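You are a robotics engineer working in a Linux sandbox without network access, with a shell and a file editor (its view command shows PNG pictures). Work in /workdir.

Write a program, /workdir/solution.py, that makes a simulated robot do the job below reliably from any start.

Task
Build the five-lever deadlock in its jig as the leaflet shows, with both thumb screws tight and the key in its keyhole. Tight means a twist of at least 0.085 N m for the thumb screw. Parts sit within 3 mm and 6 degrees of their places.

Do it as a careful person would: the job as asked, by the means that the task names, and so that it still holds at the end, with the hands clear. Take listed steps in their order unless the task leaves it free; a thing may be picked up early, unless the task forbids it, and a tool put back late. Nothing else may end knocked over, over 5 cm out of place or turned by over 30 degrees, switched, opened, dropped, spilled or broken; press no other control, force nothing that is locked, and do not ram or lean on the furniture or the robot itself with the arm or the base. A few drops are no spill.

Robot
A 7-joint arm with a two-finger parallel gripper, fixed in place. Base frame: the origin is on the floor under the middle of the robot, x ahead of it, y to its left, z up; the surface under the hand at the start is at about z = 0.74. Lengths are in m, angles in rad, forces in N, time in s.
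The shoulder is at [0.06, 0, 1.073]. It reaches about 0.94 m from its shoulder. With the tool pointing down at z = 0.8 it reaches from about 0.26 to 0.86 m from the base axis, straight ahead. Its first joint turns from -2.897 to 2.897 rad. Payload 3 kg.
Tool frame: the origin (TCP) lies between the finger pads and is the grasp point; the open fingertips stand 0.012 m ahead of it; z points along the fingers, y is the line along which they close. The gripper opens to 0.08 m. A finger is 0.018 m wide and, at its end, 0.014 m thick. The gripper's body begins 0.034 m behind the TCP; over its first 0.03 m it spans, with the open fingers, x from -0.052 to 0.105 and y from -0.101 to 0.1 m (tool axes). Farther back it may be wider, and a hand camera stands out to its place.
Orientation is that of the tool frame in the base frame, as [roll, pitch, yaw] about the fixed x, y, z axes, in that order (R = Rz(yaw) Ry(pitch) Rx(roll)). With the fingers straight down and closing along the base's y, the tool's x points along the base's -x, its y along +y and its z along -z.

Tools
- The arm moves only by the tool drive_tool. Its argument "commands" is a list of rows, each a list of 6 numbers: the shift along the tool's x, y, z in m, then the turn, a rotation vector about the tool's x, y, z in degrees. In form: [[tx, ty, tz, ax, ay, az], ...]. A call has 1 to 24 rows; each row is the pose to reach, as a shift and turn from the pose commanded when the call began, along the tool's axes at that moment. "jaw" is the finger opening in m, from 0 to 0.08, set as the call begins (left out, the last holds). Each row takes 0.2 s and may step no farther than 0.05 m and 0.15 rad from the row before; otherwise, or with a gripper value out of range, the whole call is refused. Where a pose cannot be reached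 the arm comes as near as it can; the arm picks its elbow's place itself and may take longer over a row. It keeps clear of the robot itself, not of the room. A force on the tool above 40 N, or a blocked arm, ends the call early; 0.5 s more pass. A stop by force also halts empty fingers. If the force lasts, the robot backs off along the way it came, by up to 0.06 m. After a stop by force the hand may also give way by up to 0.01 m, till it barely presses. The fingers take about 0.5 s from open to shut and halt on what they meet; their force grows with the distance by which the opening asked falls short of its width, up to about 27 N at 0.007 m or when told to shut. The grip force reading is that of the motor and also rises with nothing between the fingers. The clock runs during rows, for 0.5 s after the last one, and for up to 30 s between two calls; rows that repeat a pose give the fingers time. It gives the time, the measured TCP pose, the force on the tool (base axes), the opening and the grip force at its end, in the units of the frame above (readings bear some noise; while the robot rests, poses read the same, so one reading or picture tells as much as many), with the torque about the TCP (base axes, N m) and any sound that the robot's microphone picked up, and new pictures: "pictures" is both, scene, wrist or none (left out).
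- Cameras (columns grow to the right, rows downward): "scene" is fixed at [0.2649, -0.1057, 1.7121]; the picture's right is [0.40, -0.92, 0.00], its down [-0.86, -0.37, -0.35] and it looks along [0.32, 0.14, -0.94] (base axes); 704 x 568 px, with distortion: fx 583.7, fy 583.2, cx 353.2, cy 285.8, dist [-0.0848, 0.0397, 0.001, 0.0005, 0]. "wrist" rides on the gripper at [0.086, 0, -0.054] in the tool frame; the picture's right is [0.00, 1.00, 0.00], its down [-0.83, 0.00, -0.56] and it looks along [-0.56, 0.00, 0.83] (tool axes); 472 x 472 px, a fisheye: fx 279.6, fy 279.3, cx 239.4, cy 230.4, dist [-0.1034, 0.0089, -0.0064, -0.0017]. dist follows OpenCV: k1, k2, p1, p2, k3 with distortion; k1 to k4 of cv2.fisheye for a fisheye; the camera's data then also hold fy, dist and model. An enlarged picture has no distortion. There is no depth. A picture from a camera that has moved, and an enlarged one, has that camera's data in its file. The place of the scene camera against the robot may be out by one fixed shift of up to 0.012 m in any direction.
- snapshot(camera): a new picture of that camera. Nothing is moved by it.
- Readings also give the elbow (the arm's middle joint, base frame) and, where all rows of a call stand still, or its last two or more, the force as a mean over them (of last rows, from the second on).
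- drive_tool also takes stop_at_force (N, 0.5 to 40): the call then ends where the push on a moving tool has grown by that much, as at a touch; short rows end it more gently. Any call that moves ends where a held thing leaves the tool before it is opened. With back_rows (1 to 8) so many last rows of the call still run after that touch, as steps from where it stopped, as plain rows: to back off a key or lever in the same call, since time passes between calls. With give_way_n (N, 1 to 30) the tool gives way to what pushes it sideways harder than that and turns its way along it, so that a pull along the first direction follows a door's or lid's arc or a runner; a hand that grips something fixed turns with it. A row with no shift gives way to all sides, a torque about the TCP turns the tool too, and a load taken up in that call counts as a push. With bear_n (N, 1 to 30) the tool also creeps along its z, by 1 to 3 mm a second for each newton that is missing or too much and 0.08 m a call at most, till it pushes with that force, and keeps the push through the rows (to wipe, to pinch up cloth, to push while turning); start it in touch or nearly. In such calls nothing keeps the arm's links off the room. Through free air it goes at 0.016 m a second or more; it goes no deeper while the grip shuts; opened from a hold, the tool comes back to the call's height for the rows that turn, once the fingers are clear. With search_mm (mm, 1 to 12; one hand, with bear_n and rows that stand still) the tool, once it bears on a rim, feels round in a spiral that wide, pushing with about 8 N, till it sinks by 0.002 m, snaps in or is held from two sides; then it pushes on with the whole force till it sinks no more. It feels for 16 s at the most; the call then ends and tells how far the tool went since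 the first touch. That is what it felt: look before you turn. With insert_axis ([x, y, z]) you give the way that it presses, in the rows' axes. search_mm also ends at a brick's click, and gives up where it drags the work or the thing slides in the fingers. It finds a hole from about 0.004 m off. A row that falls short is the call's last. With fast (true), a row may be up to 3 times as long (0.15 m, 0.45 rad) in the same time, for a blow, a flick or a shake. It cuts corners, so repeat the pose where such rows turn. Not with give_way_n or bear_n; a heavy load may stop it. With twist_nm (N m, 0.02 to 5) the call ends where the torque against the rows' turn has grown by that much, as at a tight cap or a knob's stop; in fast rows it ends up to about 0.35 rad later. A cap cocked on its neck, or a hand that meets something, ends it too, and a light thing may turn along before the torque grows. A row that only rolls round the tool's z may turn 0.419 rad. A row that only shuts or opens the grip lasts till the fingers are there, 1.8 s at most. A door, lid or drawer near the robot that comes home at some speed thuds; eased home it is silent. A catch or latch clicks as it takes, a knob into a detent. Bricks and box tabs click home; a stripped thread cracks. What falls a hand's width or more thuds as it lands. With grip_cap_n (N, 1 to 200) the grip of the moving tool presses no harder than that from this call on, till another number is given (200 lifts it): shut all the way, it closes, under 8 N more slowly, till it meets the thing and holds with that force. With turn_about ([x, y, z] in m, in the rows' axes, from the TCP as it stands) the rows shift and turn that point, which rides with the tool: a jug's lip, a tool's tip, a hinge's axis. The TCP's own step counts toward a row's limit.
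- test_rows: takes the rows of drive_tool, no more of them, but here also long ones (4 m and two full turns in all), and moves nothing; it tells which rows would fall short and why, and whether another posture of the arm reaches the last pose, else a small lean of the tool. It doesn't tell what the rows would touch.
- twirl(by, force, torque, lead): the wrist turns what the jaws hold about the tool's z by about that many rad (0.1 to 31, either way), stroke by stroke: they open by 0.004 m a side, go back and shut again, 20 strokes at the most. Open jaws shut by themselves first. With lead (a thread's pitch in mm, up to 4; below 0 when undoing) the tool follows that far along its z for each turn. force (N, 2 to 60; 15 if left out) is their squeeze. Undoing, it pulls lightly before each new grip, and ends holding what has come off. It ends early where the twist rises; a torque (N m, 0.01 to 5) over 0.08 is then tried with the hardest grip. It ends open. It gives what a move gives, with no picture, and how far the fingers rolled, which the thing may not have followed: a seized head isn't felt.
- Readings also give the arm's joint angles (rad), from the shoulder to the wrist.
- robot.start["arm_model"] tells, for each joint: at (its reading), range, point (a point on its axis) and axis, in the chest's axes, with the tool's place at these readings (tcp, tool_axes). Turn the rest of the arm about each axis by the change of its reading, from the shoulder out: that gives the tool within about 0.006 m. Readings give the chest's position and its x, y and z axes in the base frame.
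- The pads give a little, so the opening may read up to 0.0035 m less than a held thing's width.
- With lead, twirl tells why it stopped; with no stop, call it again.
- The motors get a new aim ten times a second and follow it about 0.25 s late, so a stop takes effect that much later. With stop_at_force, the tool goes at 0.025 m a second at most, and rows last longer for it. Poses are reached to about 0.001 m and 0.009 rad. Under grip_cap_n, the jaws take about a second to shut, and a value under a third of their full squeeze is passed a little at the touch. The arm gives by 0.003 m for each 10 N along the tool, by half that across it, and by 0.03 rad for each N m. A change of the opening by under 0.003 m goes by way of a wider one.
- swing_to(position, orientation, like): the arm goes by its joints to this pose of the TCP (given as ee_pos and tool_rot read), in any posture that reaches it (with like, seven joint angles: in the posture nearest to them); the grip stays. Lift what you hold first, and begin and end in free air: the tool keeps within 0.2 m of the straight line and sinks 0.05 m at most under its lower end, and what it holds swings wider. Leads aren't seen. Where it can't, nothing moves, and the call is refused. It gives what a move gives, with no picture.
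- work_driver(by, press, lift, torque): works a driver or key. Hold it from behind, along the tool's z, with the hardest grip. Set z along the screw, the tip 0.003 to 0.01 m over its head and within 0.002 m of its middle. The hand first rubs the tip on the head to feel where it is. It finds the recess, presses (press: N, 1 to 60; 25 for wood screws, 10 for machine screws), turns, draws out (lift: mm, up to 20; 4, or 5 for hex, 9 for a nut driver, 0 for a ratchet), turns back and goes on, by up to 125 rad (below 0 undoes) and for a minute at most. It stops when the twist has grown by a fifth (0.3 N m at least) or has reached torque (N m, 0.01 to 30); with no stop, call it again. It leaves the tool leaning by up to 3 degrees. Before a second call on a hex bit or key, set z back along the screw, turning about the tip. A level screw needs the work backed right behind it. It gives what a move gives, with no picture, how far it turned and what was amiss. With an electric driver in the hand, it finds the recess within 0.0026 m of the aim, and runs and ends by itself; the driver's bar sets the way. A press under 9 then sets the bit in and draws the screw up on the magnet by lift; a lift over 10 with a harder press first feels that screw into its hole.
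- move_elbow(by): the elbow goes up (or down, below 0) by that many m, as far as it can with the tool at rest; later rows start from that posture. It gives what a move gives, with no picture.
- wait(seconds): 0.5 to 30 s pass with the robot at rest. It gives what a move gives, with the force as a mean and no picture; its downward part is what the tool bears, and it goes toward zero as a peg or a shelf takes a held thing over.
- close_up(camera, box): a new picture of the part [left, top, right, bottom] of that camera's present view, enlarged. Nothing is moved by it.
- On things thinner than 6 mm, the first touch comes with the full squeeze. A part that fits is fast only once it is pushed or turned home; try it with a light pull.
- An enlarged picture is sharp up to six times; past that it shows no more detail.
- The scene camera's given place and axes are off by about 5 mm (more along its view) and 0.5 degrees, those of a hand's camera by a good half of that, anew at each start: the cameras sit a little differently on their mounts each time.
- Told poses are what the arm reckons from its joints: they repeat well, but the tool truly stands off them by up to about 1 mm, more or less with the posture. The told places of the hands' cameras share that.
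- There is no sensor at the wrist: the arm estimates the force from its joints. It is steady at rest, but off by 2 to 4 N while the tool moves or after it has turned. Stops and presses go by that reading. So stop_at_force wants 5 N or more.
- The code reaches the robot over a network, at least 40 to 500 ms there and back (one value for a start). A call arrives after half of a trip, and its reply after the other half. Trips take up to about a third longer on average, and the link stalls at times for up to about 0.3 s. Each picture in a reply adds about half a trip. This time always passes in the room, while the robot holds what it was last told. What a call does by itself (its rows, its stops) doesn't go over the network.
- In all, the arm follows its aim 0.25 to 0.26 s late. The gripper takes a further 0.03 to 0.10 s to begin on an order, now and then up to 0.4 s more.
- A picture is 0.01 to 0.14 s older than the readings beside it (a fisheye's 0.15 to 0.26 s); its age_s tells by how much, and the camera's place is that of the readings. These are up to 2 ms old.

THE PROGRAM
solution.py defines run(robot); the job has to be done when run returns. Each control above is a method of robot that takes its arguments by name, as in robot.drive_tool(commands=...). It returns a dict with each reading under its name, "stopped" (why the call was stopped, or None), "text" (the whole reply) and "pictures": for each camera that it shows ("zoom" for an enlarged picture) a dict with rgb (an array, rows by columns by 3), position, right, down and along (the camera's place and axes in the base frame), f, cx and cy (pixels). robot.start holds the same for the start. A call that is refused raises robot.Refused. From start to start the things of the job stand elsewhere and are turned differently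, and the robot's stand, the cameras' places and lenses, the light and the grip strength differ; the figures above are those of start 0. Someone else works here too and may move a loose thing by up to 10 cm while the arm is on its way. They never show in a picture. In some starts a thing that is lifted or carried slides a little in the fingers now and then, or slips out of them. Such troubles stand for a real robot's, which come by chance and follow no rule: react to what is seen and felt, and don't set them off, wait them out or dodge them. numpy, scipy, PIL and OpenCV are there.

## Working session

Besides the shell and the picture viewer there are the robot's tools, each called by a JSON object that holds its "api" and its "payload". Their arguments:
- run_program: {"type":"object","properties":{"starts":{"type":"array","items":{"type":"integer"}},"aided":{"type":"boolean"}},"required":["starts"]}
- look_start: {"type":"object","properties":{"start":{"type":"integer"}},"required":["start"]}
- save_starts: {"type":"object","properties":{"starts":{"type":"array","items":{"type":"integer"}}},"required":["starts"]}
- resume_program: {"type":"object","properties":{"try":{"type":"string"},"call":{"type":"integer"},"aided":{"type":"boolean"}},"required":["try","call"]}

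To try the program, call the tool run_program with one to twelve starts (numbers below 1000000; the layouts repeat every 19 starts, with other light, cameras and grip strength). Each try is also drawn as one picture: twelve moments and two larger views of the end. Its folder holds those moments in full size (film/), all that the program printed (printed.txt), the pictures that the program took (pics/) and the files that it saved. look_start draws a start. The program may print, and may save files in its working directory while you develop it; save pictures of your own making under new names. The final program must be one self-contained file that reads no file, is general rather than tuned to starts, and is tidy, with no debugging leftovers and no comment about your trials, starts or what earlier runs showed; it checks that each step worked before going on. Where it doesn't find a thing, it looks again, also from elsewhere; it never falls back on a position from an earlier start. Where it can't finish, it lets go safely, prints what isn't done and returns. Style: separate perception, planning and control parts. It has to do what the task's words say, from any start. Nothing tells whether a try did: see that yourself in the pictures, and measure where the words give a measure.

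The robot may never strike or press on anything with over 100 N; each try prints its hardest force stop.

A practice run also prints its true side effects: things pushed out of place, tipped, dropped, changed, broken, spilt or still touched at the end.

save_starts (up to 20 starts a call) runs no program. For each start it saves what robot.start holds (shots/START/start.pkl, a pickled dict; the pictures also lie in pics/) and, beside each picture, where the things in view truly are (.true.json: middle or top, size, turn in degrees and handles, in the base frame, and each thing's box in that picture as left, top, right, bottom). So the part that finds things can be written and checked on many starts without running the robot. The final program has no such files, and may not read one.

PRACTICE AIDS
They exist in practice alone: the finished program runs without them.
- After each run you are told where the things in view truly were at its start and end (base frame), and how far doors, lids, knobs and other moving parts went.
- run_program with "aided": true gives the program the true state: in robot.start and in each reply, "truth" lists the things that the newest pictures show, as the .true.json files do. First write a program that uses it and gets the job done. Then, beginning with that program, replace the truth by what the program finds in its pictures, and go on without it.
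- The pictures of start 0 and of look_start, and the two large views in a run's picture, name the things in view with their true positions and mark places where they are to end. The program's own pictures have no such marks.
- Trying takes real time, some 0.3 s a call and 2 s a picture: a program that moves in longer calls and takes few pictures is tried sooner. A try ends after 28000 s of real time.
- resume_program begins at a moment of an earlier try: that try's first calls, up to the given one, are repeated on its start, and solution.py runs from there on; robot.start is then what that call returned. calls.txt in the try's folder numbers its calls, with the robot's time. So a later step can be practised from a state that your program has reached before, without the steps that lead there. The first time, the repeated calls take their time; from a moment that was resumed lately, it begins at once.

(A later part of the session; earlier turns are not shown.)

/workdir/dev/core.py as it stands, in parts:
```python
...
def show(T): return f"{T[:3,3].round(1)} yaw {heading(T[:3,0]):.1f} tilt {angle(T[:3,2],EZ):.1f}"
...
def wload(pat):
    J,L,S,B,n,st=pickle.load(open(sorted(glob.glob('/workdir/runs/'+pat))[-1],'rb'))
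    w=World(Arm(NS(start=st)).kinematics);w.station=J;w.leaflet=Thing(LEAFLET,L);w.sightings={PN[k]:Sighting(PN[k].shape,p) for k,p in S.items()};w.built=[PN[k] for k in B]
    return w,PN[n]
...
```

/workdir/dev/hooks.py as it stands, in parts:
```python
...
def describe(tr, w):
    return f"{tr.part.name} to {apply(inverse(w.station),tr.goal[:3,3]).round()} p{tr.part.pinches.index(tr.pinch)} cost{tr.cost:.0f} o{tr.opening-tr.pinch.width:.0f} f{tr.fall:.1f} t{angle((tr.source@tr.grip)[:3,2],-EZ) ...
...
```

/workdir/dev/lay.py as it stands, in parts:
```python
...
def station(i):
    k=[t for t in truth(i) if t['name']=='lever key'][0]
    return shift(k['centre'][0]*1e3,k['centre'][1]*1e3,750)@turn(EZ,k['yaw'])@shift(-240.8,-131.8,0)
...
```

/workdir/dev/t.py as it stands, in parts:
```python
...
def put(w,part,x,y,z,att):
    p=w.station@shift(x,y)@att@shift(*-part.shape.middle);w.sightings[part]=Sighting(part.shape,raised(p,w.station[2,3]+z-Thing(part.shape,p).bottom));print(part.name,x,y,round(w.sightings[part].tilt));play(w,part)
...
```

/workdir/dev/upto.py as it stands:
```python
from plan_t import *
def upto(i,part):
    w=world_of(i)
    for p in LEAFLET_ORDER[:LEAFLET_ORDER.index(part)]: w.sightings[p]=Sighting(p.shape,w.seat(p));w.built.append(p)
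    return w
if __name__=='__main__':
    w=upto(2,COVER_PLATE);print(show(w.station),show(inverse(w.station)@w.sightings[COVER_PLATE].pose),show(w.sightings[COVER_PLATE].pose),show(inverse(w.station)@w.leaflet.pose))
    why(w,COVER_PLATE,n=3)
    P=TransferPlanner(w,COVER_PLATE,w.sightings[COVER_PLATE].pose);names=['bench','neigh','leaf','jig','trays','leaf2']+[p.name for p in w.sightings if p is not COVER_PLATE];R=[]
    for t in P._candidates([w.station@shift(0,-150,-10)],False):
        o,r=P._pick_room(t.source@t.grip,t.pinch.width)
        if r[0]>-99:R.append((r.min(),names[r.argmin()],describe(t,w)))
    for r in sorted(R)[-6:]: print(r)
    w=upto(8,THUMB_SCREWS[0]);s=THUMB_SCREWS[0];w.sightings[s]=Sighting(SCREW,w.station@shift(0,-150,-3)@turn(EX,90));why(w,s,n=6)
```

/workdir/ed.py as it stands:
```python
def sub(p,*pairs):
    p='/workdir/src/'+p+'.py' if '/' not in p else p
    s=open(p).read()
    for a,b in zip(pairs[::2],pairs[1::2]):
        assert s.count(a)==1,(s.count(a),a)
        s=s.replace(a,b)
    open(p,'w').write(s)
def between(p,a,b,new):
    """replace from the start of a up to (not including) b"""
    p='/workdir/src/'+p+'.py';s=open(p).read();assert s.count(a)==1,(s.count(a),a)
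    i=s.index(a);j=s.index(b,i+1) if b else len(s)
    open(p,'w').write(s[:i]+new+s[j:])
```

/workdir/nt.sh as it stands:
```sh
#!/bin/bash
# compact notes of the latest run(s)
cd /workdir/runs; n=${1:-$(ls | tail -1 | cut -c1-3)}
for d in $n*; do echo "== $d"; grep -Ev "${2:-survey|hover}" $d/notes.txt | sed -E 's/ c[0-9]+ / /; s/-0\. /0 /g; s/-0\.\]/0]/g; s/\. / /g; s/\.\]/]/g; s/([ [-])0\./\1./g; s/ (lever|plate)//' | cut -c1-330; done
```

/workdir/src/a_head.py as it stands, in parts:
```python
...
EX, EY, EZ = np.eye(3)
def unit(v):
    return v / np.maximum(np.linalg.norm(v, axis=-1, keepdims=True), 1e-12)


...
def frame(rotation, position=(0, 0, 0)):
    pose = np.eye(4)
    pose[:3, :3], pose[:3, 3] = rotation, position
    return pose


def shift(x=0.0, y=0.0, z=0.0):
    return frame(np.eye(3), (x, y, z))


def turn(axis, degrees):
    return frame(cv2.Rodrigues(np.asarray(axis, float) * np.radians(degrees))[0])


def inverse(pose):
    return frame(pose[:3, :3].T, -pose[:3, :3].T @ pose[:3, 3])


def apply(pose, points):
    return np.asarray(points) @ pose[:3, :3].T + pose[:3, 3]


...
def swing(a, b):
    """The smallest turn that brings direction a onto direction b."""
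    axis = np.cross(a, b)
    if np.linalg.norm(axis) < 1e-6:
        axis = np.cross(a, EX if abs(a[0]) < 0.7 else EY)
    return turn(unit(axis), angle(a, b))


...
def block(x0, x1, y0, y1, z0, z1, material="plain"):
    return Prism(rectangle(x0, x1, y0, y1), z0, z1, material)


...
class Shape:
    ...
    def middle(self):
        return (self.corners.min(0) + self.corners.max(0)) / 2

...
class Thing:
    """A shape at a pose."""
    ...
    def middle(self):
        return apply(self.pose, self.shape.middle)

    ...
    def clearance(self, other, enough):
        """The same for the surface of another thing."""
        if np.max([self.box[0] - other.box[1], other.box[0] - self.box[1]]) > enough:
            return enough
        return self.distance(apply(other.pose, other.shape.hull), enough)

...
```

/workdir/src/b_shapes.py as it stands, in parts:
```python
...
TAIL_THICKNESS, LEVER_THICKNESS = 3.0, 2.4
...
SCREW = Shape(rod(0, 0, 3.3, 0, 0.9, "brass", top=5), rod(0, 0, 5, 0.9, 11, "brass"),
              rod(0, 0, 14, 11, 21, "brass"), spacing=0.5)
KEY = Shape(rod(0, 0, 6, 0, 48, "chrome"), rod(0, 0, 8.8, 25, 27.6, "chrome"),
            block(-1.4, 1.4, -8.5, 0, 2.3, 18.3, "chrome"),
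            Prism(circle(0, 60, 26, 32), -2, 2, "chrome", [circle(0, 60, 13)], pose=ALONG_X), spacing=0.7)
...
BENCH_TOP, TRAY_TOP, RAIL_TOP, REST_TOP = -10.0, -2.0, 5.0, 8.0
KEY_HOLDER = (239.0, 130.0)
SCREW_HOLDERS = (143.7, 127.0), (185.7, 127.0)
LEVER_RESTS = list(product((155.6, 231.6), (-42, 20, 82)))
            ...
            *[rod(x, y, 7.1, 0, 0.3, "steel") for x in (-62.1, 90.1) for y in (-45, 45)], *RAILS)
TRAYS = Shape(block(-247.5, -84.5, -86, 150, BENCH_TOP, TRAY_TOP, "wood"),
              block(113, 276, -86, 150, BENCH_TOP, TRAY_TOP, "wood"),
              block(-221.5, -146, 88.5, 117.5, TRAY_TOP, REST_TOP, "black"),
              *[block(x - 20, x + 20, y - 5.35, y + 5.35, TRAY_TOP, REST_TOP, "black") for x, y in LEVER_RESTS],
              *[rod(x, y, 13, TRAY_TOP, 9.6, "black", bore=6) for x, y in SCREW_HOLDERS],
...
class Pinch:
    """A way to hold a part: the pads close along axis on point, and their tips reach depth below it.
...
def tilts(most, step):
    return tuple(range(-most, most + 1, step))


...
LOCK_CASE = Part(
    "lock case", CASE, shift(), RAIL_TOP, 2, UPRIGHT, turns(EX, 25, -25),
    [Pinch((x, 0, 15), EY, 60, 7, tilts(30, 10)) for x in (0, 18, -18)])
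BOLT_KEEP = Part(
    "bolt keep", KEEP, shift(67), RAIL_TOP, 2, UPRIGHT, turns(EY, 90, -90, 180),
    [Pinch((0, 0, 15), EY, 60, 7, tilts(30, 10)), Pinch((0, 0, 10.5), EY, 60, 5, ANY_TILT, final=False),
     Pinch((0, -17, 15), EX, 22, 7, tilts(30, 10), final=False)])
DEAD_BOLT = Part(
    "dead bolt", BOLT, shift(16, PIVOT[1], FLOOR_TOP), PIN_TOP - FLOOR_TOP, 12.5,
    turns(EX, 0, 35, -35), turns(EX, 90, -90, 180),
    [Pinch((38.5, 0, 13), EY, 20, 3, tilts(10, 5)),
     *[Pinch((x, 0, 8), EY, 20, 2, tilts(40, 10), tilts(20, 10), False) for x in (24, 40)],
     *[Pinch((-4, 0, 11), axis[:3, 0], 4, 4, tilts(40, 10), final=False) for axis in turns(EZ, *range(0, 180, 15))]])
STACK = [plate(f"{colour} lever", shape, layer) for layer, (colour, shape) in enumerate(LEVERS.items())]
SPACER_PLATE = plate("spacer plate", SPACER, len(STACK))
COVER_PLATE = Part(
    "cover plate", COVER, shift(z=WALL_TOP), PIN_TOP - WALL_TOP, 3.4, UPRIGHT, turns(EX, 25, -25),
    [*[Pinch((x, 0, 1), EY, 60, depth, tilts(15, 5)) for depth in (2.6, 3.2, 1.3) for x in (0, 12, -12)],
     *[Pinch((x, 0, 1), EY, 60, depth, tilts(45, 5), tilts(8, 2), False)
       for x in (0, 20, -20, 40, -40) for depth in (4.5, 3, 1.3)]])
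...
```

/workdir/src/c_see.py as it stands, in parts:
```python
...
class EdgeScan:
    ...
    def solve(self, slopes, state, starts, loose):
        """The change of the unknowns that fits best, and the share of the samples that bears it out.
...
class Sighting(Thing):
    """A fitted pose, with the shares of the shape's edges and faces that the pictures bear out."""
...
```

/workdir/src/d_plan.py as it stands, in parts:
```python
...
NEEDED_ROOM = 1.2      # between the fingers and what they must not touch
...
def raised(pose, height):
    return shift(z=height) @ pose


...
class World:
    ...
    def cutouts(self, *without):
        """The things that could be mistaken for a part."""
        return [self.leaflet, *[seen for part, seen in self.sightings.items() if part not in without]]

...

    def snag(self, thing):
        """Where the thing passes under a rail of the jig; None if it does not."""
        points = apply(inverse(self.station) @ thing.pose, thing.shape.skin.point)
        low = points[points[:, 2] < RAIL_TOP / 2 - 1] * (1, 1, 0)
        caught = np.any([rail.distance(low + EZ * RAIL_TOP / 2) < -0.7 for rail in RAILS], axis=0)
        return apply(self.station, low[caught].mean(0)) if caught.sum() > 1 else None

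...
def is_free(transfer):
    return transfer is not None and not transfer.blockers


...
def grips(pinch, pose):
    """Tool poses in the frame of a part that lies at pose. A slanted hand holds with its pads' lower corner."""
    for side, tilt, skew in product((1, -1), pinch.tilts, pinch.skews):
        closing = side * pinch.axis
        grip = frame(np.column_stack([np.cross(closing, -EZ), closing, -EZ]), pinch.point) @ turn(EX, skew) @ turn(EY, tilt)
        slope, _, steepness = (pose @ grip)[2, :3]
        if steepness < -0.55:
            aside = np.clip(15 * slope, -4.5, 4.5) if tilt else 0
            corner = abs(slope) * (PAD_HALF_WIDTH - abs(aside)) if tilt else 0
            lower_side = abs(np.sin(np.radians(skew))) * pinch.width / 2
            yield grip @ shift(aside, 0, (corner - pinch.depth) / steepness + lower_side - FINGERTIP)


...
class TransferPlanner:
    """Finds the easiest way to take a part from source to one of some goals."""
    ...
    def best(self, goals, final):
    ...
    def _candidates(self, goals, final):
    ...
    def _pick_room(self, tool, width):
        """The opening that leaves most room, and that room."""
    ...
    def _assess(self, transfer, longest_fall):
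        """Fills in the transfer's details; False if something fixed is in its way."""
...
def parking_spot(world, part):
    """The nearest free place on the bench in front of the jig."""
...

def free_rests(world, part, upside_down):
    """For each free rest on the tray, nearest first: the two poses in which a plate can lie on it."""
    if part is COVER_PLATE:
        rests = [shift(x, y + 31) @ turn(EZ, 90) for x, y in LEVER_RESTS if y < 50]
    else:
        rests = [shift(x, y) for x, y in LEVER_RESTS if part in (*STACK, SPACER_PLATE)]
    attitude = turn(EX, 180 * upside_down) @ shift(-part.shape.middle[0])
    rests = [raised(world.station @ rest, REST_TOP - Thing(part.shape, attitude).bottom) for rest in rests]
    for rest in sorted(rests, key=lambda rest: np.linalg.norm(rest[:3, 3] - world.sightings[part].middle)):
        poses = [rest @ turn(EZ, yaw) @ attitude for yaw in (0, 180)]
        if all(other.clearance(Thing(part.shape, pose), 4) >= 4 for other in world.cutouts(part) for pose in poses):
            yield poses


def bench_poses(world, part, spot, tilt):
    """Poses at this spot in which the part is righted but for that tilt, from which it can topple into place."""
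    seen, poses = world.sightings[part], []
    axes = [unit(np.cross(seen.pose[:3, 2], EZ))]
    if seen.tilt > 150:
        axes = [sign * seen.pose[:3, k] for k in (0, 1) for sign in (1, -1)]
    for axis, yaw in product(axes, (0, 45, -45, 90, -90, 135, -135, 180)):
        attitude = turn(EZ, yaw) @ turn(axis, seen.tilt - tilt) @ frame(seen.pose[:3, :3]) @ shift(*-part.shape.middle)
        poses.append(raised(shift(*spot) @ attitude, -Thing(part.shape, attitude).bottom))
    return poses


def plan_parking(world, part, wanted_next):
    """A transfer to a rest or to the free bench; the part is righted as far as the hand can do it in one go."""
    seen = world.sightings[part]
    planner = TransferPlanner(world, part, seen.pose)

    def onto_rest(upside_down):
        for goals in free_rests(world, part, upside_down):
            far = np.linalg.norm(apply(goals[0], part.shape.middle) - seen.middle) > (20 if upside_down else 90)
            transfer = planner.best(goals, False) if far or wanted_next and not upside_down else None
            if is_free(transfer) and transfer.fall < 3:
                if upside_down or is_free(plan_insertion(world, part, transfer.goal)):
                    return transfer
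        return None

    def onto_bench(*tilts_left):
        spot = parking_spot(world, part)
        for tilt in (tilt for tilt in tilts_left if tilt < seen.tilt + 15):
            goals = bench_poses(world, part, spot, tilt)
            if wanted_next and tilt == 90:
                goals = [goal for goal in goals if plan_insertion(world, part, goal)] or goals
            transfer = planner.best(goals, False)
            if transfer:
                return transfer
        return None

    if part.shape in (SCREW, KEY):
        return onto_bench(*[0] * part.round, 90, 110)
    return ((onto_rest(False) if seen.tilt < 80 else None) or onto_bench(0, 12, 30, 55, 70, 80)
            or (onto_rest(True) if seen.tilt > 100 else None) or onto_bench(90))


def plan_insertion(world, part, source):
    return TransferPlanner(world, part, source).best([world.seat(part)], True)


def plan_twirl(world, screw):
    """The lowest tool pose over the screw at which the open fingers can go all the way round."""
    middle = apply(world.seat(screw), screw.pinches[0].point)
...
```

```bash
cd /workdir && cat dev/core.py dev/t.py dev/plan_t.py ed.py; nproc; free -g
```

```text
import os;os.environ['OMP_NUM_THREADS']=os.environ['OPENBLAS_NUM_THREADS']='1'
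import glob,pickle,sys,time
for _f in sorted(glob.glob('/workdir/src/*.py')): exec(compile(open(_f).read(),_f,'exec'))
sys.path.insert(0,'/workdir')
from mont import mont
np.set_printoptions(precision=2,suppress=True,linewidth=200)
def overlay(v,things,k=1.0,txt='',others=(),gam=.75):
    im=cv2.resize((255*(np.clip(v.rgb[...,::-1],0,255)/255.)**gam).astype('u1'),None,fx=k,fy=k,interpolation=cv2.INTER_CUBIC if k>1 else cv2.INTER_AREA)
    for t in things:
        e=t.shape.edges_seen_from(apply(inverse(t.pose),v.eye),500)
        if not len(e): continue
        ok=v.shows(apply(t.pose,e.lifted),others)
        for p,o in zip(v.project(apply(t.pose,e.point)),ok):
            if abs(p).max()<5e3: cv2.circle(im,tuple(np.round(((p+.5)*k-.5)*16).astype(int).tolist()),11,(0,255,0) if o else (0,0,255),-1,cv2.LINE_AA,4)
    cv2.putText(im,txt,(3,14),0,.5,(0,255,255),1);return im
def load(i): return pickle.load(open(f'/workdir/data/{i}.pkl','rb'))
def mm(T): T=T.copy();T[:3,3]*=1e3;return T
def show(T): return f"{T[:3,3].round(1)} yaw {heading(T[:3,0]):.1f} tilt {angle(T[:3,2],EZ):.1f}"
SH={'lock case':CASE,'bolt keep':KEEP,'dead bolt':BOLT,'cover plate':COVER,'thumb screw':SCREW,'spacer plate':SPACER,'lever key':KEY,**{c+' lever':s for c,s in LEVERS.items()}}
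def views_of(i,D=None):
    D=D or load(i);J,dX=pickle.load(open('/workdir/dev/cal.pkl','rb'))[i];out={};bc=bench_colour(D['log'][2]['pic']['rgb'])
    for e in D['log']:
        if e['cam']=='wrist':
            T=camera_pose(e['pic'])@inverse(mm(D['X']))
            out.setdefault(e['name'],[]).append(View(e['pic'],camera_pose(e['pic'])@dX,bc,T,hand=[Thing(fingers(round(e['gap']*1e3)),T),Thing(PALM,T)]))
    return D,J,out
def undist(p):
    K=np.array([[p['f'],0,p['cx']],[0,p['fy'],p['cy']],[0,0,1]]);K2=K.copy();K2[1,1]=p['f'];q=dict(p);q['rgb']=cv2.undistort(p['rgb'],K,np.array(p['dist']),None,K2);return q
from types import SimpleNamespace as NS
exec((lambda s:s[s.index('def describe'):s.index('Job.plan = _p')])(open('/workdir/dev/hooks.py').read()))
PN={p.name:p for p in LEAFLET_ORDER}
def wload(pat):
    J,L,S,B,n,st=pickle.load(open(sorted(glob.glob('/workdir/runs/'+pat))[-1],'rb'))
    w=World(Arm(NS(start=st)).kinematics);w.station=J;w.leaflet=Thing(LEAFLET,L);w.sightings={PN[k]:Sighting(PN[k].shape,p) for k,p in S.items()};w.built=[PN[k] for k in B]
    return w,PN[n]
def rlog(pat): return pickle.load(open(glob.glob('/workdir/runs/'+pat+'/log.pkl')[0],'rb'))
def why(w,part,goals=None,final=True,n=8):
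    P=TransferPlanner(w,part,w.sightings[part].pose);names=['bench','neigh','leaf','jig','trays','leaf2']+[p.name for p in w.sightings if p is not part]
    f=lambda r:'IK' if r[0]==-np.inf else {names[k]:round(float(r[k]),1) for k in np.flatnonzero(r<1.5)}
    for t in sorted(P._candidates(goals or [w.seat(part)],final),key=lambda t:t.cost)[:n]:
        o,r=P._pick_room(t.source@t.grip,t.pinch.width);ok=P._assess(t,part.fall if final else 12);t.fall=(part.fall if final else 12) if t.fall is None else t.fall
        print('  ',ok,describe(t,w),f(r),f(w.room(raised(t.goal@t.grip,t.fall),t.release_gap,P.things)))
def sload(pat):
    S=pickle.load(open(sorted(glob.glob('/workdir/runs/'+pat))[-1],'rb'));w=World(Arm(NS(start=S['start'])).kinematics);w.station=S['J']
    w.leaflet=Thing(LEAFLET,S['L']);w.sightings={PN[k]:Sighting(PN[k].shape,p) for k,p in S['S'].items()};w.built=[PN[k] for k in S['B']]
    return w,S
@lru_cache(2)
def _rl(run): return rlog(run)[1],sload(run+'/s00*.pkl')[1],{int(l.split()[0]):int(l.split()[1][1:]) for l in open(glob.glob('/workdir/runs/'+run+'/notes.txt')[0])}
def nviews(run,note,count=1):
    "the last views taken before that note"
    L,S,N=_rl(run);out=[];gap=80
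    for n,kw,r in L[:N[note]]:
        if isinstance(r,str): continue
        gap=r.get('finger_gap',gap/1e3)*1e3
        if 'ee_pos' in r: T=frame(Rotation.from_euler('xyz',r['tool_rot']).as_matrix(),1000*np.array(r['ee_pos']))
        if n=='close_up' and kw['camera']=='wrist': out.append((r['pictures']['zoom'],gap,T))
    V=[]
    for p,g,T in out[-count:]:
        V.append(View(p,T@S['cam'][0],S['cam'][2],T,(Thing(fingers(round(g)),T),Thing(PALM,T))))
    return V
from upto import *
def play(w,part):
    for k in range(5):
        t=time.time();tr=plan_insertion(w,part,w.sightings[part].pose)
        if is_free(tr): print('   INS',describe(tr,w),f'{time.time()-t:.0f}s');return
        tr=plan_parking(w,part,True)
        if not tr: print('   FAIL',f'{time.time()-t:.0f}s');return
        g=Sighting(part.shape,tr.goal);print('   PARK',describe(tr,w),f'tilt {g.tilt:.0f} {time.time()-t:.0f}s',flush=True)
        if 5<g.tilt<85:
            g=g.levelled();g=Sighting(g.shape,raised(g.pose,w.station[2,3]-10-g.bottom))
        w.sightings[part]=g
def put(w,part,x,y,z,att):
    p=w.station@shift(x,y)@att@shift(*-part.shape.middle);w.sightings[part]=Sighting(part.shape,raised(p,w.station[2,3]+z-Thing(part.shape,p).bottom));print(part.name,x,y,round(w.sightings[part].tilt));play(w,part)
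if sys.argv[1]=='a':
    w,p=wload('020_start1/w*');play(w,p)
    put(upto(3,STACK[0]),STACK[0],60,-100,-10,turn(EZ,40)@turn(EX,180))
    put(upto(3,LEVER_KEY),LEVER_KEY,60,100,-10,turn(EZ,40)@turn(EY,90))
    for i in (2,8):
        w,S=sload(f'020_start{i}/s02*');print([show(t) for t in plan_views(w,w.sightings[DEAD_BOLT].middle,S['cam'][0],0,175)],len(plan_views(w,w.sightings[COVER_PLATE].middle,S['cam'][0],0,175)))
    print([i for i in range(19) for w in [world_of(i)] if w.snag(w.sightings[DEAD_BOLT]) is not None])
else:
    put(upto(3,DEAD_BOLT),DEAD_BOLT,0,-100,-10,turn(EZ,10)@turn(EX,90))
    put(upto(3,BOLT_KEEP),BOLT_KEEP,0,100,-10,turn(EZ,10)@turn(EY,90))
    put(upto(3,BOLT_KEEP),BOLT_KEEP,0,100,-10,turn(EZ,10)@turn(EY,180))
    put(upto(3,THUMB_SCREWS[0]),THUMB_SCREWS[0],0,100,-10,turn(EZ,10)@turn(EY,90))
    w,p=wload('020_start17/w*');play(w,p)
from core import *
G=pickle.load(open('gt.pkl','rb'));C=pickle.load(open('cal.pkl','rb'))
if not os.path.exists('leaf.pkl'):
    pickle.dump([find_leaflet(V['survey'],J).pose for i in range(19) for D,J,V in [views_of(i)]],open('leaf.pkl','wb'))
LF=pickle.load(open('leaf.pkl','rb'))
from types import SimpleNamespace as NS
def world_of(i):
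    arm=Arm(NS(start=pickle.load(open(f'../shots/{i}/start.pkl','rb'))))
    w=World(arm.kinematics);w.station=C[i][0];w.leaflet=Thing(LEAFLET,LF[i]);left=list(LEAFLET_ORDER)
    for n,p in G[i]:
        part=next((q for q in left if q.shape is SH[n]),None)
        if part: left.remove(part);w.sightings[part]=Sighting(part.shape,p)
    return w
if __name__=='__main__':
  for i in map(int,sys.argv[1:] or range(19)):
    w=world_of(i);out=[];t=time.time()
    def d(tr): return f"{tr.part.name[:3]}{tr.part.name[-1]} p{tr.part.pinches.index(tr.pinch)} c{tr.cost:.0f} o{tr.opening-tr.pinch.width:.0f} f{tr.fall:.1f} t{angle((tr.source@tr.grip)[:3,2],-EZ):.0f}/{angle((tr.goal@tr.grip)[:3,2],-EZ):.0f}"
    def go(tr):
        plan_route(w,tr.source@tr.grip,tr.goal@tr.grip,tr.pinch.width,Thing(tr.part.shape,inverse(tr.grip)),[tr.part])
        w.sightings[tr.part]=Sighting(tr.part.shape,tr.goal)
    for part in LEAFLET_ORDER:
        for k in range(5):
            tr=plan_insertion(w,part,w.sightings[part].pose)
            if tr and not tr.blockers:
                go(tr);w.built.append(part)
                if len(sys.argv)==2 or tr.cost>16: out.append(d(tr))
                break
            for _ in range(3):
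                q=tr.blockers[0] if tr else part
                tr=plan_parking(w,q,q is part)
                if not tr or not tr.blockers: break
            if not tr or tr.blockers: out.append('FAIL '+q.name);w.sightings[q]=Sighting(q.shape,w.station@shift(0,-200,-10));w.sightings[part]=Sighting(part.shape,w.seat(part));w.built.append(part);break
            out.append('PARK '+d(tr));go(tr)
            if w.sightings[q].tilt>100:
                s=w.sightings[q];w.sightings[q]=Sighting(s.shape,shift(*s.middle[:2],747)@swing(s.pose[:3,2],unit(s.pose[:3,2]*[1,1,0]))@frame(s.pose[:3,:3])@shift(*-s.shape.middle))
    print(i,*out,f'{time.time()-t:.0f}s',sep=' | ',flush=True)
def sub(p,*pairs):
    p='/workdir/src/'+p+'.py' if '/' not in p else p
    s=open(p).read()
    for a,b in zip(pairs[::2],pairs[1::2]):
        assert s.count(a)==1,(s.count(a),a)
        s=s.replace(a,b)
    open(p,'w').write(s)
def between(p,a,b,new):
    """replace from the start of a up to (not including) b"""
    p='/workdir/src/'+p+'.py';s=open(p).read();assert s.count(a)==1,(s.count(a),a)
    i=s.index(a);j=s.index(b,i+1) if b else len(s)
    open(p,'w').write(s[:i]+new+s[j:])
2
               total        used        free      shared  buff/cache   available
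Mem:               3           0           3           0           0           3
Swap:              0           0           0
```

```bash
cd /workdir && grep -E "STOPPED|MISHAP" runs/01[4-9]*/notes.txt runs/02*/notes.txt | grep -v "screw" | cut -c1-200 | head -60; cat dev/upto.py
```

```text
runs/014_start22/notes.txt:68 c185 STOPPED drive_tool stopped in row 7: the held thing left the tool; the commanded pose is now the measured one F[1.2, -1.1, 1.3]
runs/014_start22/notes.txt:69 c185 MISHAP stopped in row 7: the held thing left the tool; the commanded pose is now the measured one
runs/014_start22/notes.txt:82 c221 STOPPED drive_tool stopped in row 1: the force on the tool passed its limit at 40 N (the readings are from after the stop); the commanded pose is now the measured on
runs/014_start22/notes.txt:83 c221 MISHAP stopped in row 1: the force on the tool passed its limit at 40 N (the readings are from after the stop); the commanded pose is now the measured one
runs/015_start3/notes.txt:2 c73 STOPPED drive_tool stopped in row 3: the force on the tool passed its limit at 40 N (the readings are from after the stop); the commanded pose is now the measured one F
runs/016_start22/notes.txt:79 c237 MISHAP the red lever sits too awkwardly in the fingers
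runs/016_start22/notes.txt:124 c365 MISHAP the white lever sits too awkwardly in the fingers
runs/016_start22/notes.txt:245 c727 MISHAP the spacer plate sits too awkwardly in the fingers
runs/016_start22/notes.txt:253 c763 MISHAP the spacer plate sits too awkwardly in the fingers
runs/017_start22/notes.txt:129 c395 STOPPED drive_tool stopped in row 5: the held thing left the tool; the commanded pose is F[-1.6, -1.0, 0.4]
runs/017_start22/notes.txt:130 c395 MISHAP stopped in row 5: the held thing left the tool; the commanded pose is now the measured one
runs/018_start22/notes.txt:5 c18 MISHAP the fingers have missed the cover plate
runs/018_start22/notes.txt:11 c55 STOPPED drive_tool stopped in row 2: the held thing left the tool; the commanded pose is F[0.1, -0.6, 2.9]
runs/018_start22/notes.txt:12 c55 MISHAP stopped in row 2: the held thing left the tool; the commanded pose is now the measured one
runs/018_start22/notes.txt:18 c76 STOPPED drive_tool stopped in row 11: the held thing left the tool; the commanded pose is F[-1.5, -1.5, 1.7]
runs/018_start22/notes.txt:19 c76 MISHAP stopped in row 11: the held thing left the tool; the commanded pose is now the measured one
runs/018_start22/notes.txt:25 c93 MISHAP the cover plate is no longer where it was
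runs/019_start0/notes.txt:20 c49 STOPPED drive_tool stopped in row 7: the held thing left the tool; the commanded pose is F[0.9, 0.4, -6.2]
runs/019_start0/notes.txt:21 c49 MISHAP stopped in row 7: the held thing left the tool; the commanded pose is now the measured one
runs/019_start0/notes.txt:59 c182 MISHAP the dead bolt sits too awkwardly in the fingers
runs/019_start1/notes.txt:20 c50 STOPPED drive_tool stopped in row 7: the held thing left the tool; the commanded pose is F[0.2, -1.2, -1.6]
runs/019_start1/notes.txt:21 c50 MISHAP stopped in row 7: the held thing left the tool; the commanded pose is now the measured one
runs/019_start1/notes.txt:49 c140 MISHAP the dead bolt is no longer where it was
runs/019_start1/notes.txt:101 c305 STOPPED drive_tool stopped in row 3: the held thing left the tool; the commanded pose is F[2.0, -1.8, -2.9]
runs/019_start1/notes.txt:102 c305 MISHAP stopped in row 3: the held thing left the tool; the commanded pose is now the measured one
runs/019_start1/notes.txt:132 c407 STOPPED drive_tool stopped in row 3: the held thing left the tool; the commanded pose is F[1.1, -0.7, -2.5]
runs/019_start1/notes.txt:133 c407 MISHAP stopped in row 3: the held thing left the tool; the commanded pose is now the measured one
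runs/019_start4/notes.txt:56 c166 MISHAP the fingers have missed the red lever
runs/019_start4/notes.txt:61 c184 MISHAP the fingers have missed the red lever
runs/019_start4/notes.txt:66 c207 MISHAP the fingers have missed the red lever
runs/020_start1/notes.txt:21 c51 STOPPED drive_tool stopped in row 7: the held thing left the tool; the commanded pose is F[1.7, -1.4, -2.2]
runs/020_start1/notes.txt:22 c51 MISHAP stopped in row 7: the held thing left the tool; the commanded pose is now the measured one
runs/020_start1/notes.txt:40 c109 STOPPED drive_tool stopped in row 12: the held thing left the tool; the commanded pose is F[0.3, -0.8, -1.9]
runs/020_start1/notes.txt:41 c109 MISHAP stopped in row 12: the held thing left the tool; the commanded pose is now the measured one
runs/020_start1/notes.txt:107 c326 STOPPED drive_tool stopped in row 7: the held thing left the tool; the commanded pose is F[1.4, -1.2, -2.7]
runs/020_start1/notes.txt:108 c326 MISHAP stopped in row 7: the held thing left the tool; the commanded pose is now the measured one
runs/020_start1/notes.txt:112 c340 MISHAP the hand cannot get at the black lever
runs/020_start1/notes.txt:114 c345 MISHAP the hand cannot get at the black lever
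runs/020_start1/notes.txt:116 c350 MISHAP the hand cannot get at the black lever
runs/020_start1/notes.txt:118 c355 MISHAP the hand cannot get at the black lever
runs/020_start1/notes.txt:120 c360 MISHAP the hand cannot get at the black lever
runs/020_start12/notes.txt:184 c546 STOPPED drive_tool stopped in row 17: the held thing left the tool; the commanded pose is F[0.9, 0.5, 0.1]
runs/020_start12/notes.txt:185 c546 MISHAP stopped in row 17: the held thing left the tool; the commanded pose is now the measured one
runs/020_start14/notes.txt:21 c53 STOPPED drive_tool stopped in row 4: the force on the tool passed its limit at 40 N (the F[-1.2, -1.0, 0.7]
runs/020_start14/notes.txt:22 c53 MISHAP stopped in row 4: the force on the tool passed its limit at 40 N (the readings are from after the stop); the commanded pose is now the measured one
runs/020_start14/notes.txt:28 c76 STOPPED drive_tool stopped in row 4: the force on the tool passed its limit at 40 N (the F[-1.3, 0.9, 1.0]
runs/020_start14/notes.txt:29 c76 MISHAP stopped in row 4: the force on the tool passed its limit at 40 N (the readings are from after the stop); the commanded pose is now the measured one
runs/020_start14/notes.txt:35 c100 STOPPED drive_tool stopped in row 5: the held thing left the tool; the commanded pose is F[-0.1, -1.8, 4.8]
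runs/020_start14/notes.txt:36 c100 MISHAP stopped in row 5: the held thing left the tool; the commanded pose is now the measured one
runs/020_start14/notes.txt:42 c127 STOPPED drive_tool stopped in row 6: the held thing left the tool; the commanded pose is F[-2.0, -1.4, 6.1]
runs/020_start14/notes.txt:43 c127 MISHAP stopped in row 6: the held thing left the tool; the commanded pose is now the measured one
runs/020_start14/notes.txt:49 c154 STOPPED drive_tool stopped in row 6: the held thing left the tool; the commanded pose is F[-1.5, -1.4, 6.4]
runs/020_start14/notes.txt:50 c154 MISHAP stopped in row 6: the held thing left the tool; the commanded pose is now the measured one
runs/020_start14/notes.txt:56 c179 STOPPED drive_tool stopped in row 5: the force on the tool passed its limit at 40 N (the F[-0.7, 1.0, 2.1]
runs/020_start14/notes.txt:57 c179 MISHAP stopped in row 5: the force on the tool passed its limit at 40 N (the readings are from after the stop); the commanded pose is now the measured one
runs/020_start17/notes.txt:37 c110 MISHAP the bolt keep is no longer where it was
runs/020_start17/notes.txt:60 c196 MISHAP the fingers cannot get at the dead bolt
runs/020_start17/notes.txt:64 c208 MISHAP the fingers cannot get at the dead bolt
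runs/020_start17/notes.txt:68 c221 MISHAP the fingers cannot get at the dead bolt
runs/020_start17/notes.txt:72 c233 MISHAP the fingers cannot get at the dead bolt
from plan_t import *
def upto(i,part):
    w=world_of(i)
    for p in LEAFLET_ORDER[:LEAFLET_ORDER.index(part)]: w.sightings[p]=Sighting(p.shape,w.seat(p));w.built.append(p)
    return w
if __name__=='__main__':
    w=upto(2,COVER_PLATE);print(show(w.station),show(inverse(w.station)@w.sightings[COVER_PLATE].pose),show(w.sightings[COVER_PLATE].pose),show(inverse(w.station)@w.leaflet.pose))
    why(w,COVER_PLATE,n=3)
    P=TransferPlanner(w,COVER_PLATE,w.sightings[COVER_PLATE].pose);names=['bench','neigh','leaf','jig','trays','leaf2']+[p.name for p in w.sightings if p is not COVER_PLATE];R=[]
    for t in P._candidates([w.station@shift(0,-150,-10)],False):
        o,r=P._pick_room(t.source@t.grip,t.pinch.width)
        if r[0]>-99:R.append((r.min(),names[r.argmin()],describe(t,w)))
    for r in sorted(R)[-6:]: print(r)
    w=upto(8,THUMB_SCREWS[0]);s=THUMB_SCREWS[0];w.sightings[s]=Sighting(SCREW,w.station@shift(0,-150,-3)@turn(EX,90));why(w,s,n=6)
```

```bash
cd /workdir && ./nt.sh 020_start1/ "survey|hover" 2>/dev/null | tail -5; grep -Ev "survey|hover" runs/020_start1/notes.txt | tail -32 | cut -c1-170
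```

```text
== 020_start1/w111.pkl
== 020_start1/w113.pkl
== 020_start1/w115.pkl
== 020_start1/w117.pkl
== 020_start1/w119.pkl
87 c260 in hand white lever e0.85 f0.84 d[-0. 0. -0.][0.1 -0.1 -0.1]
88 c266 inspect white lever e0.74 f0.96 [-25.6 5.5 7.7] y-0.0 t1.1
89 c266 seat white lever e0.74 f0.96 d[0. 0.1 -0.1][-0. 0. -0.2]
90 c270 inspect blue lever e0.81 f0.95 [210.2 80.8 8.2] y0.0 t0.5
91 c270 PLAN blue lever to [-26. 5. 10.] p0 cost11 o9 f13.6 t24/24 y90/90
93 c285 gripped err[-0.7 -0.2 -0.2][0.1 -0.4 0.] F[-0.1 0.6 -2.1] gap 22.7
94 c287 in hand blue lever e0.82 f0.94 d[-0.1 -0. -0.5][-0.2 -0.5 -0.2]
95 c289 in hand blue lever e0.81 f0.94 d[0.1 0. -0.][-0.4 0. -0.2]
96 c290 base e0.59 f0.90 d[0.2 -0.5 -0.4][-0. 0. 0.]
97 c298 above err[0.3 0.2 16.4][0. -0.3 0.1] F[0.6 -0.3 -2.6] gap 22.7
98 c300 down 13.5 False err[0.3 -0.7 13.9][0.2 0.1 0.] F[1.1 -0.6 -2.9] gap 22.7
99 c301 in hand blue lever e0.84 f0.95 d[0. -0. -0.][-0.1 -0. -0.]
100 c307 inspect blue lever e0.75 f0.94 [-25.1 4.8 10.3] y0.0 t1.0
101 c307 seat blue lever e0.75 f0.94 d[0.4 -0.5 0.2][-0. 0. -0.1]
102 c311 inspect black lever e0.75 f0.94 [207.5 -51.5 4.9] y-0.2 t37.9
103 c311 PLAN black lever to [211. -42. 8.] p5 cost10 o9 f0.0 t23/15 y-0/-0
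105 c323 gripped err[-0.2 0.3 -0.3][-0.1 -0. -0.4] F[1.4 -0.6 -3.5] gap 56.7
106 c325 in hand black lever e0.82 f0.97 d[0.4 0.3 -1.][-0.4 -1.6 0.1]
107 c326 STOPPED drive_tool stopped in row 7: the held thing left the tool; the commanded pose is F[1.4, -1.2, -2.7]
108 c326 MISHAP stopped in row 7: the held thing left the tool; the commanded pose is now the measured one
109 c332 inspect black lever e0.06 f0.04 [206.2 -46. 4.4] y-6.9 t18.5
110 c336 around black lever e0.74 f1.00 [212.4 -77.2 -0.2] y8.0 t178.7
111 c340 inspect black lever e0.80 f1.00 [212.3 -77. 0.4] y8.1 t179.4
112 c340 MISHAP the hand cannot get at the black lever
113 c345 inspect black lever e0.81 f0.97 [212. -77.3 0.4] y7.9 t179.2
114 c345 MISHAP the hand cannot get at the black lever
115 c350 inspect black lever e0.81 f0.98 [212.1 -77.4 -0.1] y7.9 t179.1
116 c350 MISHAP the hand cannot get at the black lever
117 c355 inspect black lever e0.81 f1.00 [212.1 -77.1 -0.1] y7.9 t179.1
118 c355 MISHAP the hand cannot get at the black lever
119 c360 inspect black lever e0.82 f1.00 [212. -77.3 0.3] y8.0 t179.3
120 c360 MISHAP the hand cannot get at the black lever
```

```bash
cd /workdir/dev && cat > t2.py <<'E'
from upto import *
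import collections
w,p=wload('020_start1/w*')
def diag(w,p,tilts=(55,70,80),fall=25):
    P=TransferPlanner(w,p,w.sightings[p].pose);spot=parking_spot(w,p);print(show(inverse(w.station)@w.sightings[p].pose),apply(inverse(w.station),spot),spot)
    for tilt in tilts:
        c=collections.Counter();best=[];t0=time.time()
        for t in P._candidates(bench_poses(w,p,spot,tilt),False):
            o,r=P._pick_room(t.source@t.grip,t.pinch.width)
            if r[P.fixed].min()<NEEDED_ROOM: c['pickIK' if r[0]==-np.inf else 'pick']+=1;continue
            if P._assess(t,fall): c['ok']+=1;best.append(t)
            else: c['rel' if w.kinematics.solve(t.goal@t.grip) is not None else 'relIK']+=1
        print(tilt,dict(c),[describe(t,w) for t in sorted(best,key=lambda t:t.fall)[:2]],f'{time.time()-t0:.0f}s',flush=True)
diag(w,p)
for g in list(free_rests(w,p,True))[:1]:
  for pose in g:
    w.sightings[p]=Sighting(p.shape,pose);diag(w,p,(70,80))
print(w.kinematics.low,w.kinematics.high)
E
python t2.py
```

```text
[212.  -77.3   0.3] yaw 8.0 tilt 179.3 [ 200. -200.  -10.] [335.94 309.04 740.07]
55 {'pickIK': 48, 'pick': 80} [] 1s
70 {'pickIK': 264, 'pick': 440} [] 1s
80 {'pickIK': 408, 'pick': 696} [] 1s
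[210.6 -42.   10.5] yaw -0.0 tilt 180.0 [ 200. -200.  -10.] [335.94 309.04 740.07]
70 {'pickIK': 288, 'pick': 328, 'relIK': 43, 'rel': 45} [] 1s
80 {'rel': 162, 'relIK': 127, 'pickIK': 384, 'pick': 408, 'ok': 7} ['black lever to [ 202. -198.   -2.] p13 cost35 o14 f24.9 t30/70 y90/90 ', 'black lever to [ 203. -200.   -2.] p13 cost35 o14 f24.9 t30/70 y90/45 '] 2s
[252.6 -42.   10.5] yaw 180.0 tilt 180.0 [ 200. -200.  -10.] [335.94 309.04 740.07]
70 {'pick': 328, 'pickIK': 288, 'relIK': 43, 'rel': 45} [] 1s
80 {'relIK': 127, 'rel': 144, 'pick': 408, 'pickIK': 384, 'ok': 25} ['black lever to [ 195. -202.   39.] p13 cost30 o14 f3.2 t30/70 y90/90 ', 'black lever to [ 195. -198.   39.] p13 cost30 o14 f3.3 t30/70 y90/45 '] 2s
[-2.71 -1.58 -2.71  0.6  -2.71 -0.43 -3.5 ] [2.71 1.58 2.71 2.89 2.71 2.97 1.93]
```

```bash
cd /workdir && cat > /tmp/e.py <<'E'
from ed import *
between('d_plan','def free_rests','def bench_poses','''def free_rests(world, part, propped):
    """For each free rest on the tray, nearest first: the two poses in which a plate can lie on it.

    A propped plate leans on the rest upside down instead, which is half the way to turning it over.
    """
    if part is COVER_PLATE:
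        rests = [shift(x, y + 31, REST_TOP) @ turn(EZ, 90) for x, y in LEVER_RESTS if y < 50 and not propped]
    else:
        rests = [shift(x, y, REST_TOP) for x, y in LEVER_RESTS if part in (*STACK, SPACER_PLATE)]
    attitude = shift(y=REST_HALF_WIDTH) @ turn(EX, 142) @ shift(0, -4.2, -LEVER_THICKNESS) if propped else shift()
    now = apply(inverse(world.station), world.sightings[part].middle)
    for rest in sorted(rests, key=lambda rest: np.linalg.norm(rest[:3, 3] - now)):
        poses = [world.station @ rest @ turn(EZ, yaw) @ attitude @ shift(-part.shape.middle[0]) for yaw in (0, 180)]
        yield [pose for pose in poses if world.is_vacant(part, pose)]


def brink_poses(world, part):
    """Poses over a tray's front edge, from which the bolt topples by a quarter turn toward its underside."""
    seen, poses = world.sightings[part], []
    roll = 180 if seen.tilt > 135 else 90 * np.sign(seen.pose[2, 1])
    for x, yaw in product((-150, 180), (0, 180)):
        attitude = turn(EZ, yaw) @ turn(EX, roll)
        low, high = Thing(part.shape, attitude).box
        if attitude[1, 2] > -0.5:
            poses.append(world.station @ shift(x, TRAY_FRONT + 5 - high[1], TRAY_TOP - low[2]) @ attitude)
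    return poses


''')
between('d_plan','def plan_parking','def plan_insertion','''def plan_parking(world, part, wanted_next):
    """A transfer to a rest or to the free bench; the part is righted as far as the hand can do it in one go."""
    seen = world.sightings[part]
    planner = TransferPlanner(world, part, seen.pose)

    def onto_rest(propped):
        for goals in free_rests(world, part, propped):
            goals = [goal for goal in goals
                     if wanted_next or np.linalg.norm(apply(goal, part.shape.middle) - seen.middle) > 90]
            transfer = planner.best(goals, False)
            if is_free(transfer) and transfer.fall < 3:
                if propped or is_free(plan_insertion(world, part, transfer.goal)):
                    return transfer
        return None

    def onto_bench(*tilts_left):
        spot = parking_spot(world, part)
        for tilt in (tilt for tilt in tilts_left if tilt < seen.tilt + 15):
            goals = bench_poses(world, part, spot, tilt)
            if wanted_next and tilt == 90 and part.shape in (SCREW, KEY):
                goals = [goal for goal in goals if plan_insertion(world, part, goal)] or goals
            transfer = planner.best(goals, False)
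            if transfer:
                return transfer
        return None

    if part.shape in (SCREW, KEY):
        return onto_bench(*[0] * part.round, 90, 110, seen.tilt)
    if part is DEAD_BOLT and seen.tilt > 60:
        return planner.best(brink_poses(world, part), False) or onto_bench(seen.tilt)
    if part in (LOCK_CASE, BOLT_KEEP, DEAD_BOLT):
        return onto_bench(0, 12, 30, 90, 105, 120, seen.tilt)
    return ((seen.tilt < 80 and onto_rest(False)) or onto_bench(0, 12, 30, 55, 70)
            or (seen.tilt > 100 and onto_rest(True)) or onto_bench(80, seen.tilt))


''')
sub('d_plan','''    def snag(self, thing):''','''    def is_vacant(self, part, pose):
        return all(other.clearance(Thing(part.shape, pose), 4) >= 4 for other in self.cutouts(part))

    def snag(self, thing):''',
'''    for side, tilt, skew in product((1, -1), pinch.tilts, pinch.skews):
        closing = side * pinch.axis
        grip = frame(np.column_stack([np.cross(closing, -EZ), closing, -EZ]), pinch.point) @ turn(EX, skew) @ turn(EY, tilt)
''','''    pointing = EY if pinch.axis[2] else -EZ
    for closing, tilt, skew in product((pinch.axis, -pinch.axis), pinch.tilts, pinch.skews):
        square = frame(np.column_stack([np.cross(closing, pointing), closing, pointing]), pinch.point)
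        grip = square @ turn(EX, skew) @ turn(EY, tilt)
''')
sub('b_shapes','''Pinch((x, 0, 8), EY, 20, 2, tilts(40, 10), tilts(20, 10), False) for x in (24, 40)],''','''Pinch((x, 0, 8), axis, width, 2, tilts(180, 10), tilts(20, 10), False)
       for axis, width in ((EY, 20), (EZ, 15.5)) for x in (24, 40)],''',
'''KEY_HOLDER = (''','''TRAY_FRONT, REST_HALF_WIDTH = -86.0, 5.35
KEY_HOLDER = (''',
'block(-247.5, -84.5, -86,','block(-247.5, -84.5, TRAY_FRONT,','block(113, 276, -86,','block(113, 276, TRAY_FRONT,',
'''*[block(x - 20, x + 20, y - 5.35, y + 5.35, TRAY_TOP, REST_TOP, "black") for x, y in LEVER_RESTS],''','''*[block(x - 20, x + 20, y - REST_HALF_WIDTH, y + REST_HALF_WIDTH, TRAY_TOP, REST_TOP, "black")
                for x, y in LEVER_RESTS],''')
E
python /tmp/e.py 2>&1 || PYTHONPATH=. python /tmp/e.py; cd dev; python - <<'E'
s=open('t.py').read()
s=s.replace("""        if 5<g.tilt<85:
""","""        if part is DEAD_BOLT and g.tilt>85:
            p=w.station@shift(0,-20)@shift(*apply(inverse(w.station),g.middle))@turn(EX,90)@frame((inverse(w.station)@g.pose)[:3,:3])@shift(*-g.shape.middle);g=Sighting(g.shape,p);g=Sighting(g.shape,raised(g.pose,w.station[2,3]-10-g.bottom))
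        elif part is BOLT_KEEP and 95<g.tilt<130:
            p=shift(*g.middle)@swing(g.pose[:3,2],unit(g.pose[:3,2]*[1,1,0]))@shift(*-g.middle)@g.pose;g=Sighting(g.shape,p);g=Sighting(g.shape,raised(g.pose,w.station[2,3]-10-g.bottom))
        elif 5<g.tilt<85:
""")
i=s.index("    for i in (2,8)");j=s.index("else:\n    put(upto(3,DEAD")
s=s[:i]+"    put(upto(3,DEAD_BOLT),DEAD_BOLT,0,90,-10,turn(EZ,10)@turn(EX,180))\n"+s[j:]
open('t.py','w').write(s)
E
(python t.py a > /tmp/a.txt 2>&1 &  python t.py b > /tmp/b.txt 2>&1; wait); cat /tmp/a.txt /tmp/b.txt
```

```text
   PARK black lever to [211. -32.   7.] p7 cost26 o14 f0.0 t1/38 y8/-0  tilt 142 5s
   PARK black lever to [ 179. -200.    1.] p5 cost40 o14 f2.5 t27/45 y0/0 ['thumb screw 1'] tilt 70 3s
   INS black lever to [-26.   5.  13.] p2 cost14 o14 f10.2 t0/0 y90/90  1s
red lever 60 -100 180
   PARK red lever to [   8. -132.   -7.] p7 cost23 o14 f1.6 t0/0 y40/40  tilt 180 7s
   PARK red lever to [  33. -132.   -7.] p7 cost23 o14 f1.6 t0/0 y40/40  tilt 180 6s
   PARK red lever to [   8. -132.   -7.] p7 cost23 o14 f1.6 t0/0 y40/40  tilt 180 6s
   PARK red lever to [  33. -132.   -7.] p7 cost23 o14 f1.6 t0/0 y40/40  tilt 180 6s
   PARK red lever to [   8. -132.   -7.] p7 cost23 o14 f1.6 t0/0 y40/40  tilt 180 6s
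key 60 100 90
   PARK key to [  22. -163.   -6.] p1 cost7 o14 f2.5 t2/5 y-50/-50  tilt 90 7s
   INS key to [  0. -17.  -0.] p1 cost16 o14 f0.0 t17/70 y130/90  1s
dead bolt 0 90 180
   PARK dead bolt to [-150.  -91.   16.] p1 cost20 o14 f0.0 t0/0 y100/90  tilt 180 0s
   PARK dead bolt to [-150.  -99.    8.] p3 cost51 o14 f0.0 t0/0 y90/90  tilt 90 1s
   INS dead bolt to [16.  6.  2.] p0 cost9 o14 f12.5 t5/5 y90/90  0s
dead bolt 0 -100 90
   PARK dead bolt to [-150.  -99.    8.] p3 cost50 o14 f0.0 t0/0 y-80/90  tilt 90 1s
   INS dead bolt to [16.  6.  2.] p0 cost9 o14 f12.4 t5/5 y90/-90  0s
bolt keep 0 100 90
   PARK bolt keep to [  24. -122.   -8.] p1 cost27 o5 f11.4 t25/53 y100/145  tilt 12 1s
   INS bolt keep to [67.  0. -0.] p0 cost3 o14 f0.0 t0/0 y-35/-90  0s
bolt keep 0 100 180
   PARK bolt keep to [  18. -115.   10.] p1 cost23 o5 f2.2 t20/40 y100/55  tilt 120 2s
   PARK bolt keep to [  52. -120.   -8.] p1 cost23 o14 f11.4 t25/53 y55/-80  tilt 12 1s
   INS bolt keep to [67.  0. -0.] p0 cost3 o14 f0.0 t0/0 y-80/90  0s
thumb screw 1 0 100 90
   PARK thumb screw 1 to [ -9. -94.  -3.] p1 cost8 o14 f0.7 t0/0 y100/55  tilt 90 25s
   INS thumb screw 1 to [-41.  22.  12.] p1 cost21 o14 f7.8 t25/65 y55/30  2s
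   PARK dead bolt to [ -25. -160.  -10.] p13 cost10 o14 f0.0 t16/10 y-47/-3  tilt 0 2s
   INS dead bolt to [16.  6.  2.] p0 cost9 o14 f12.3 t5/5 y-33/-90  0s
```

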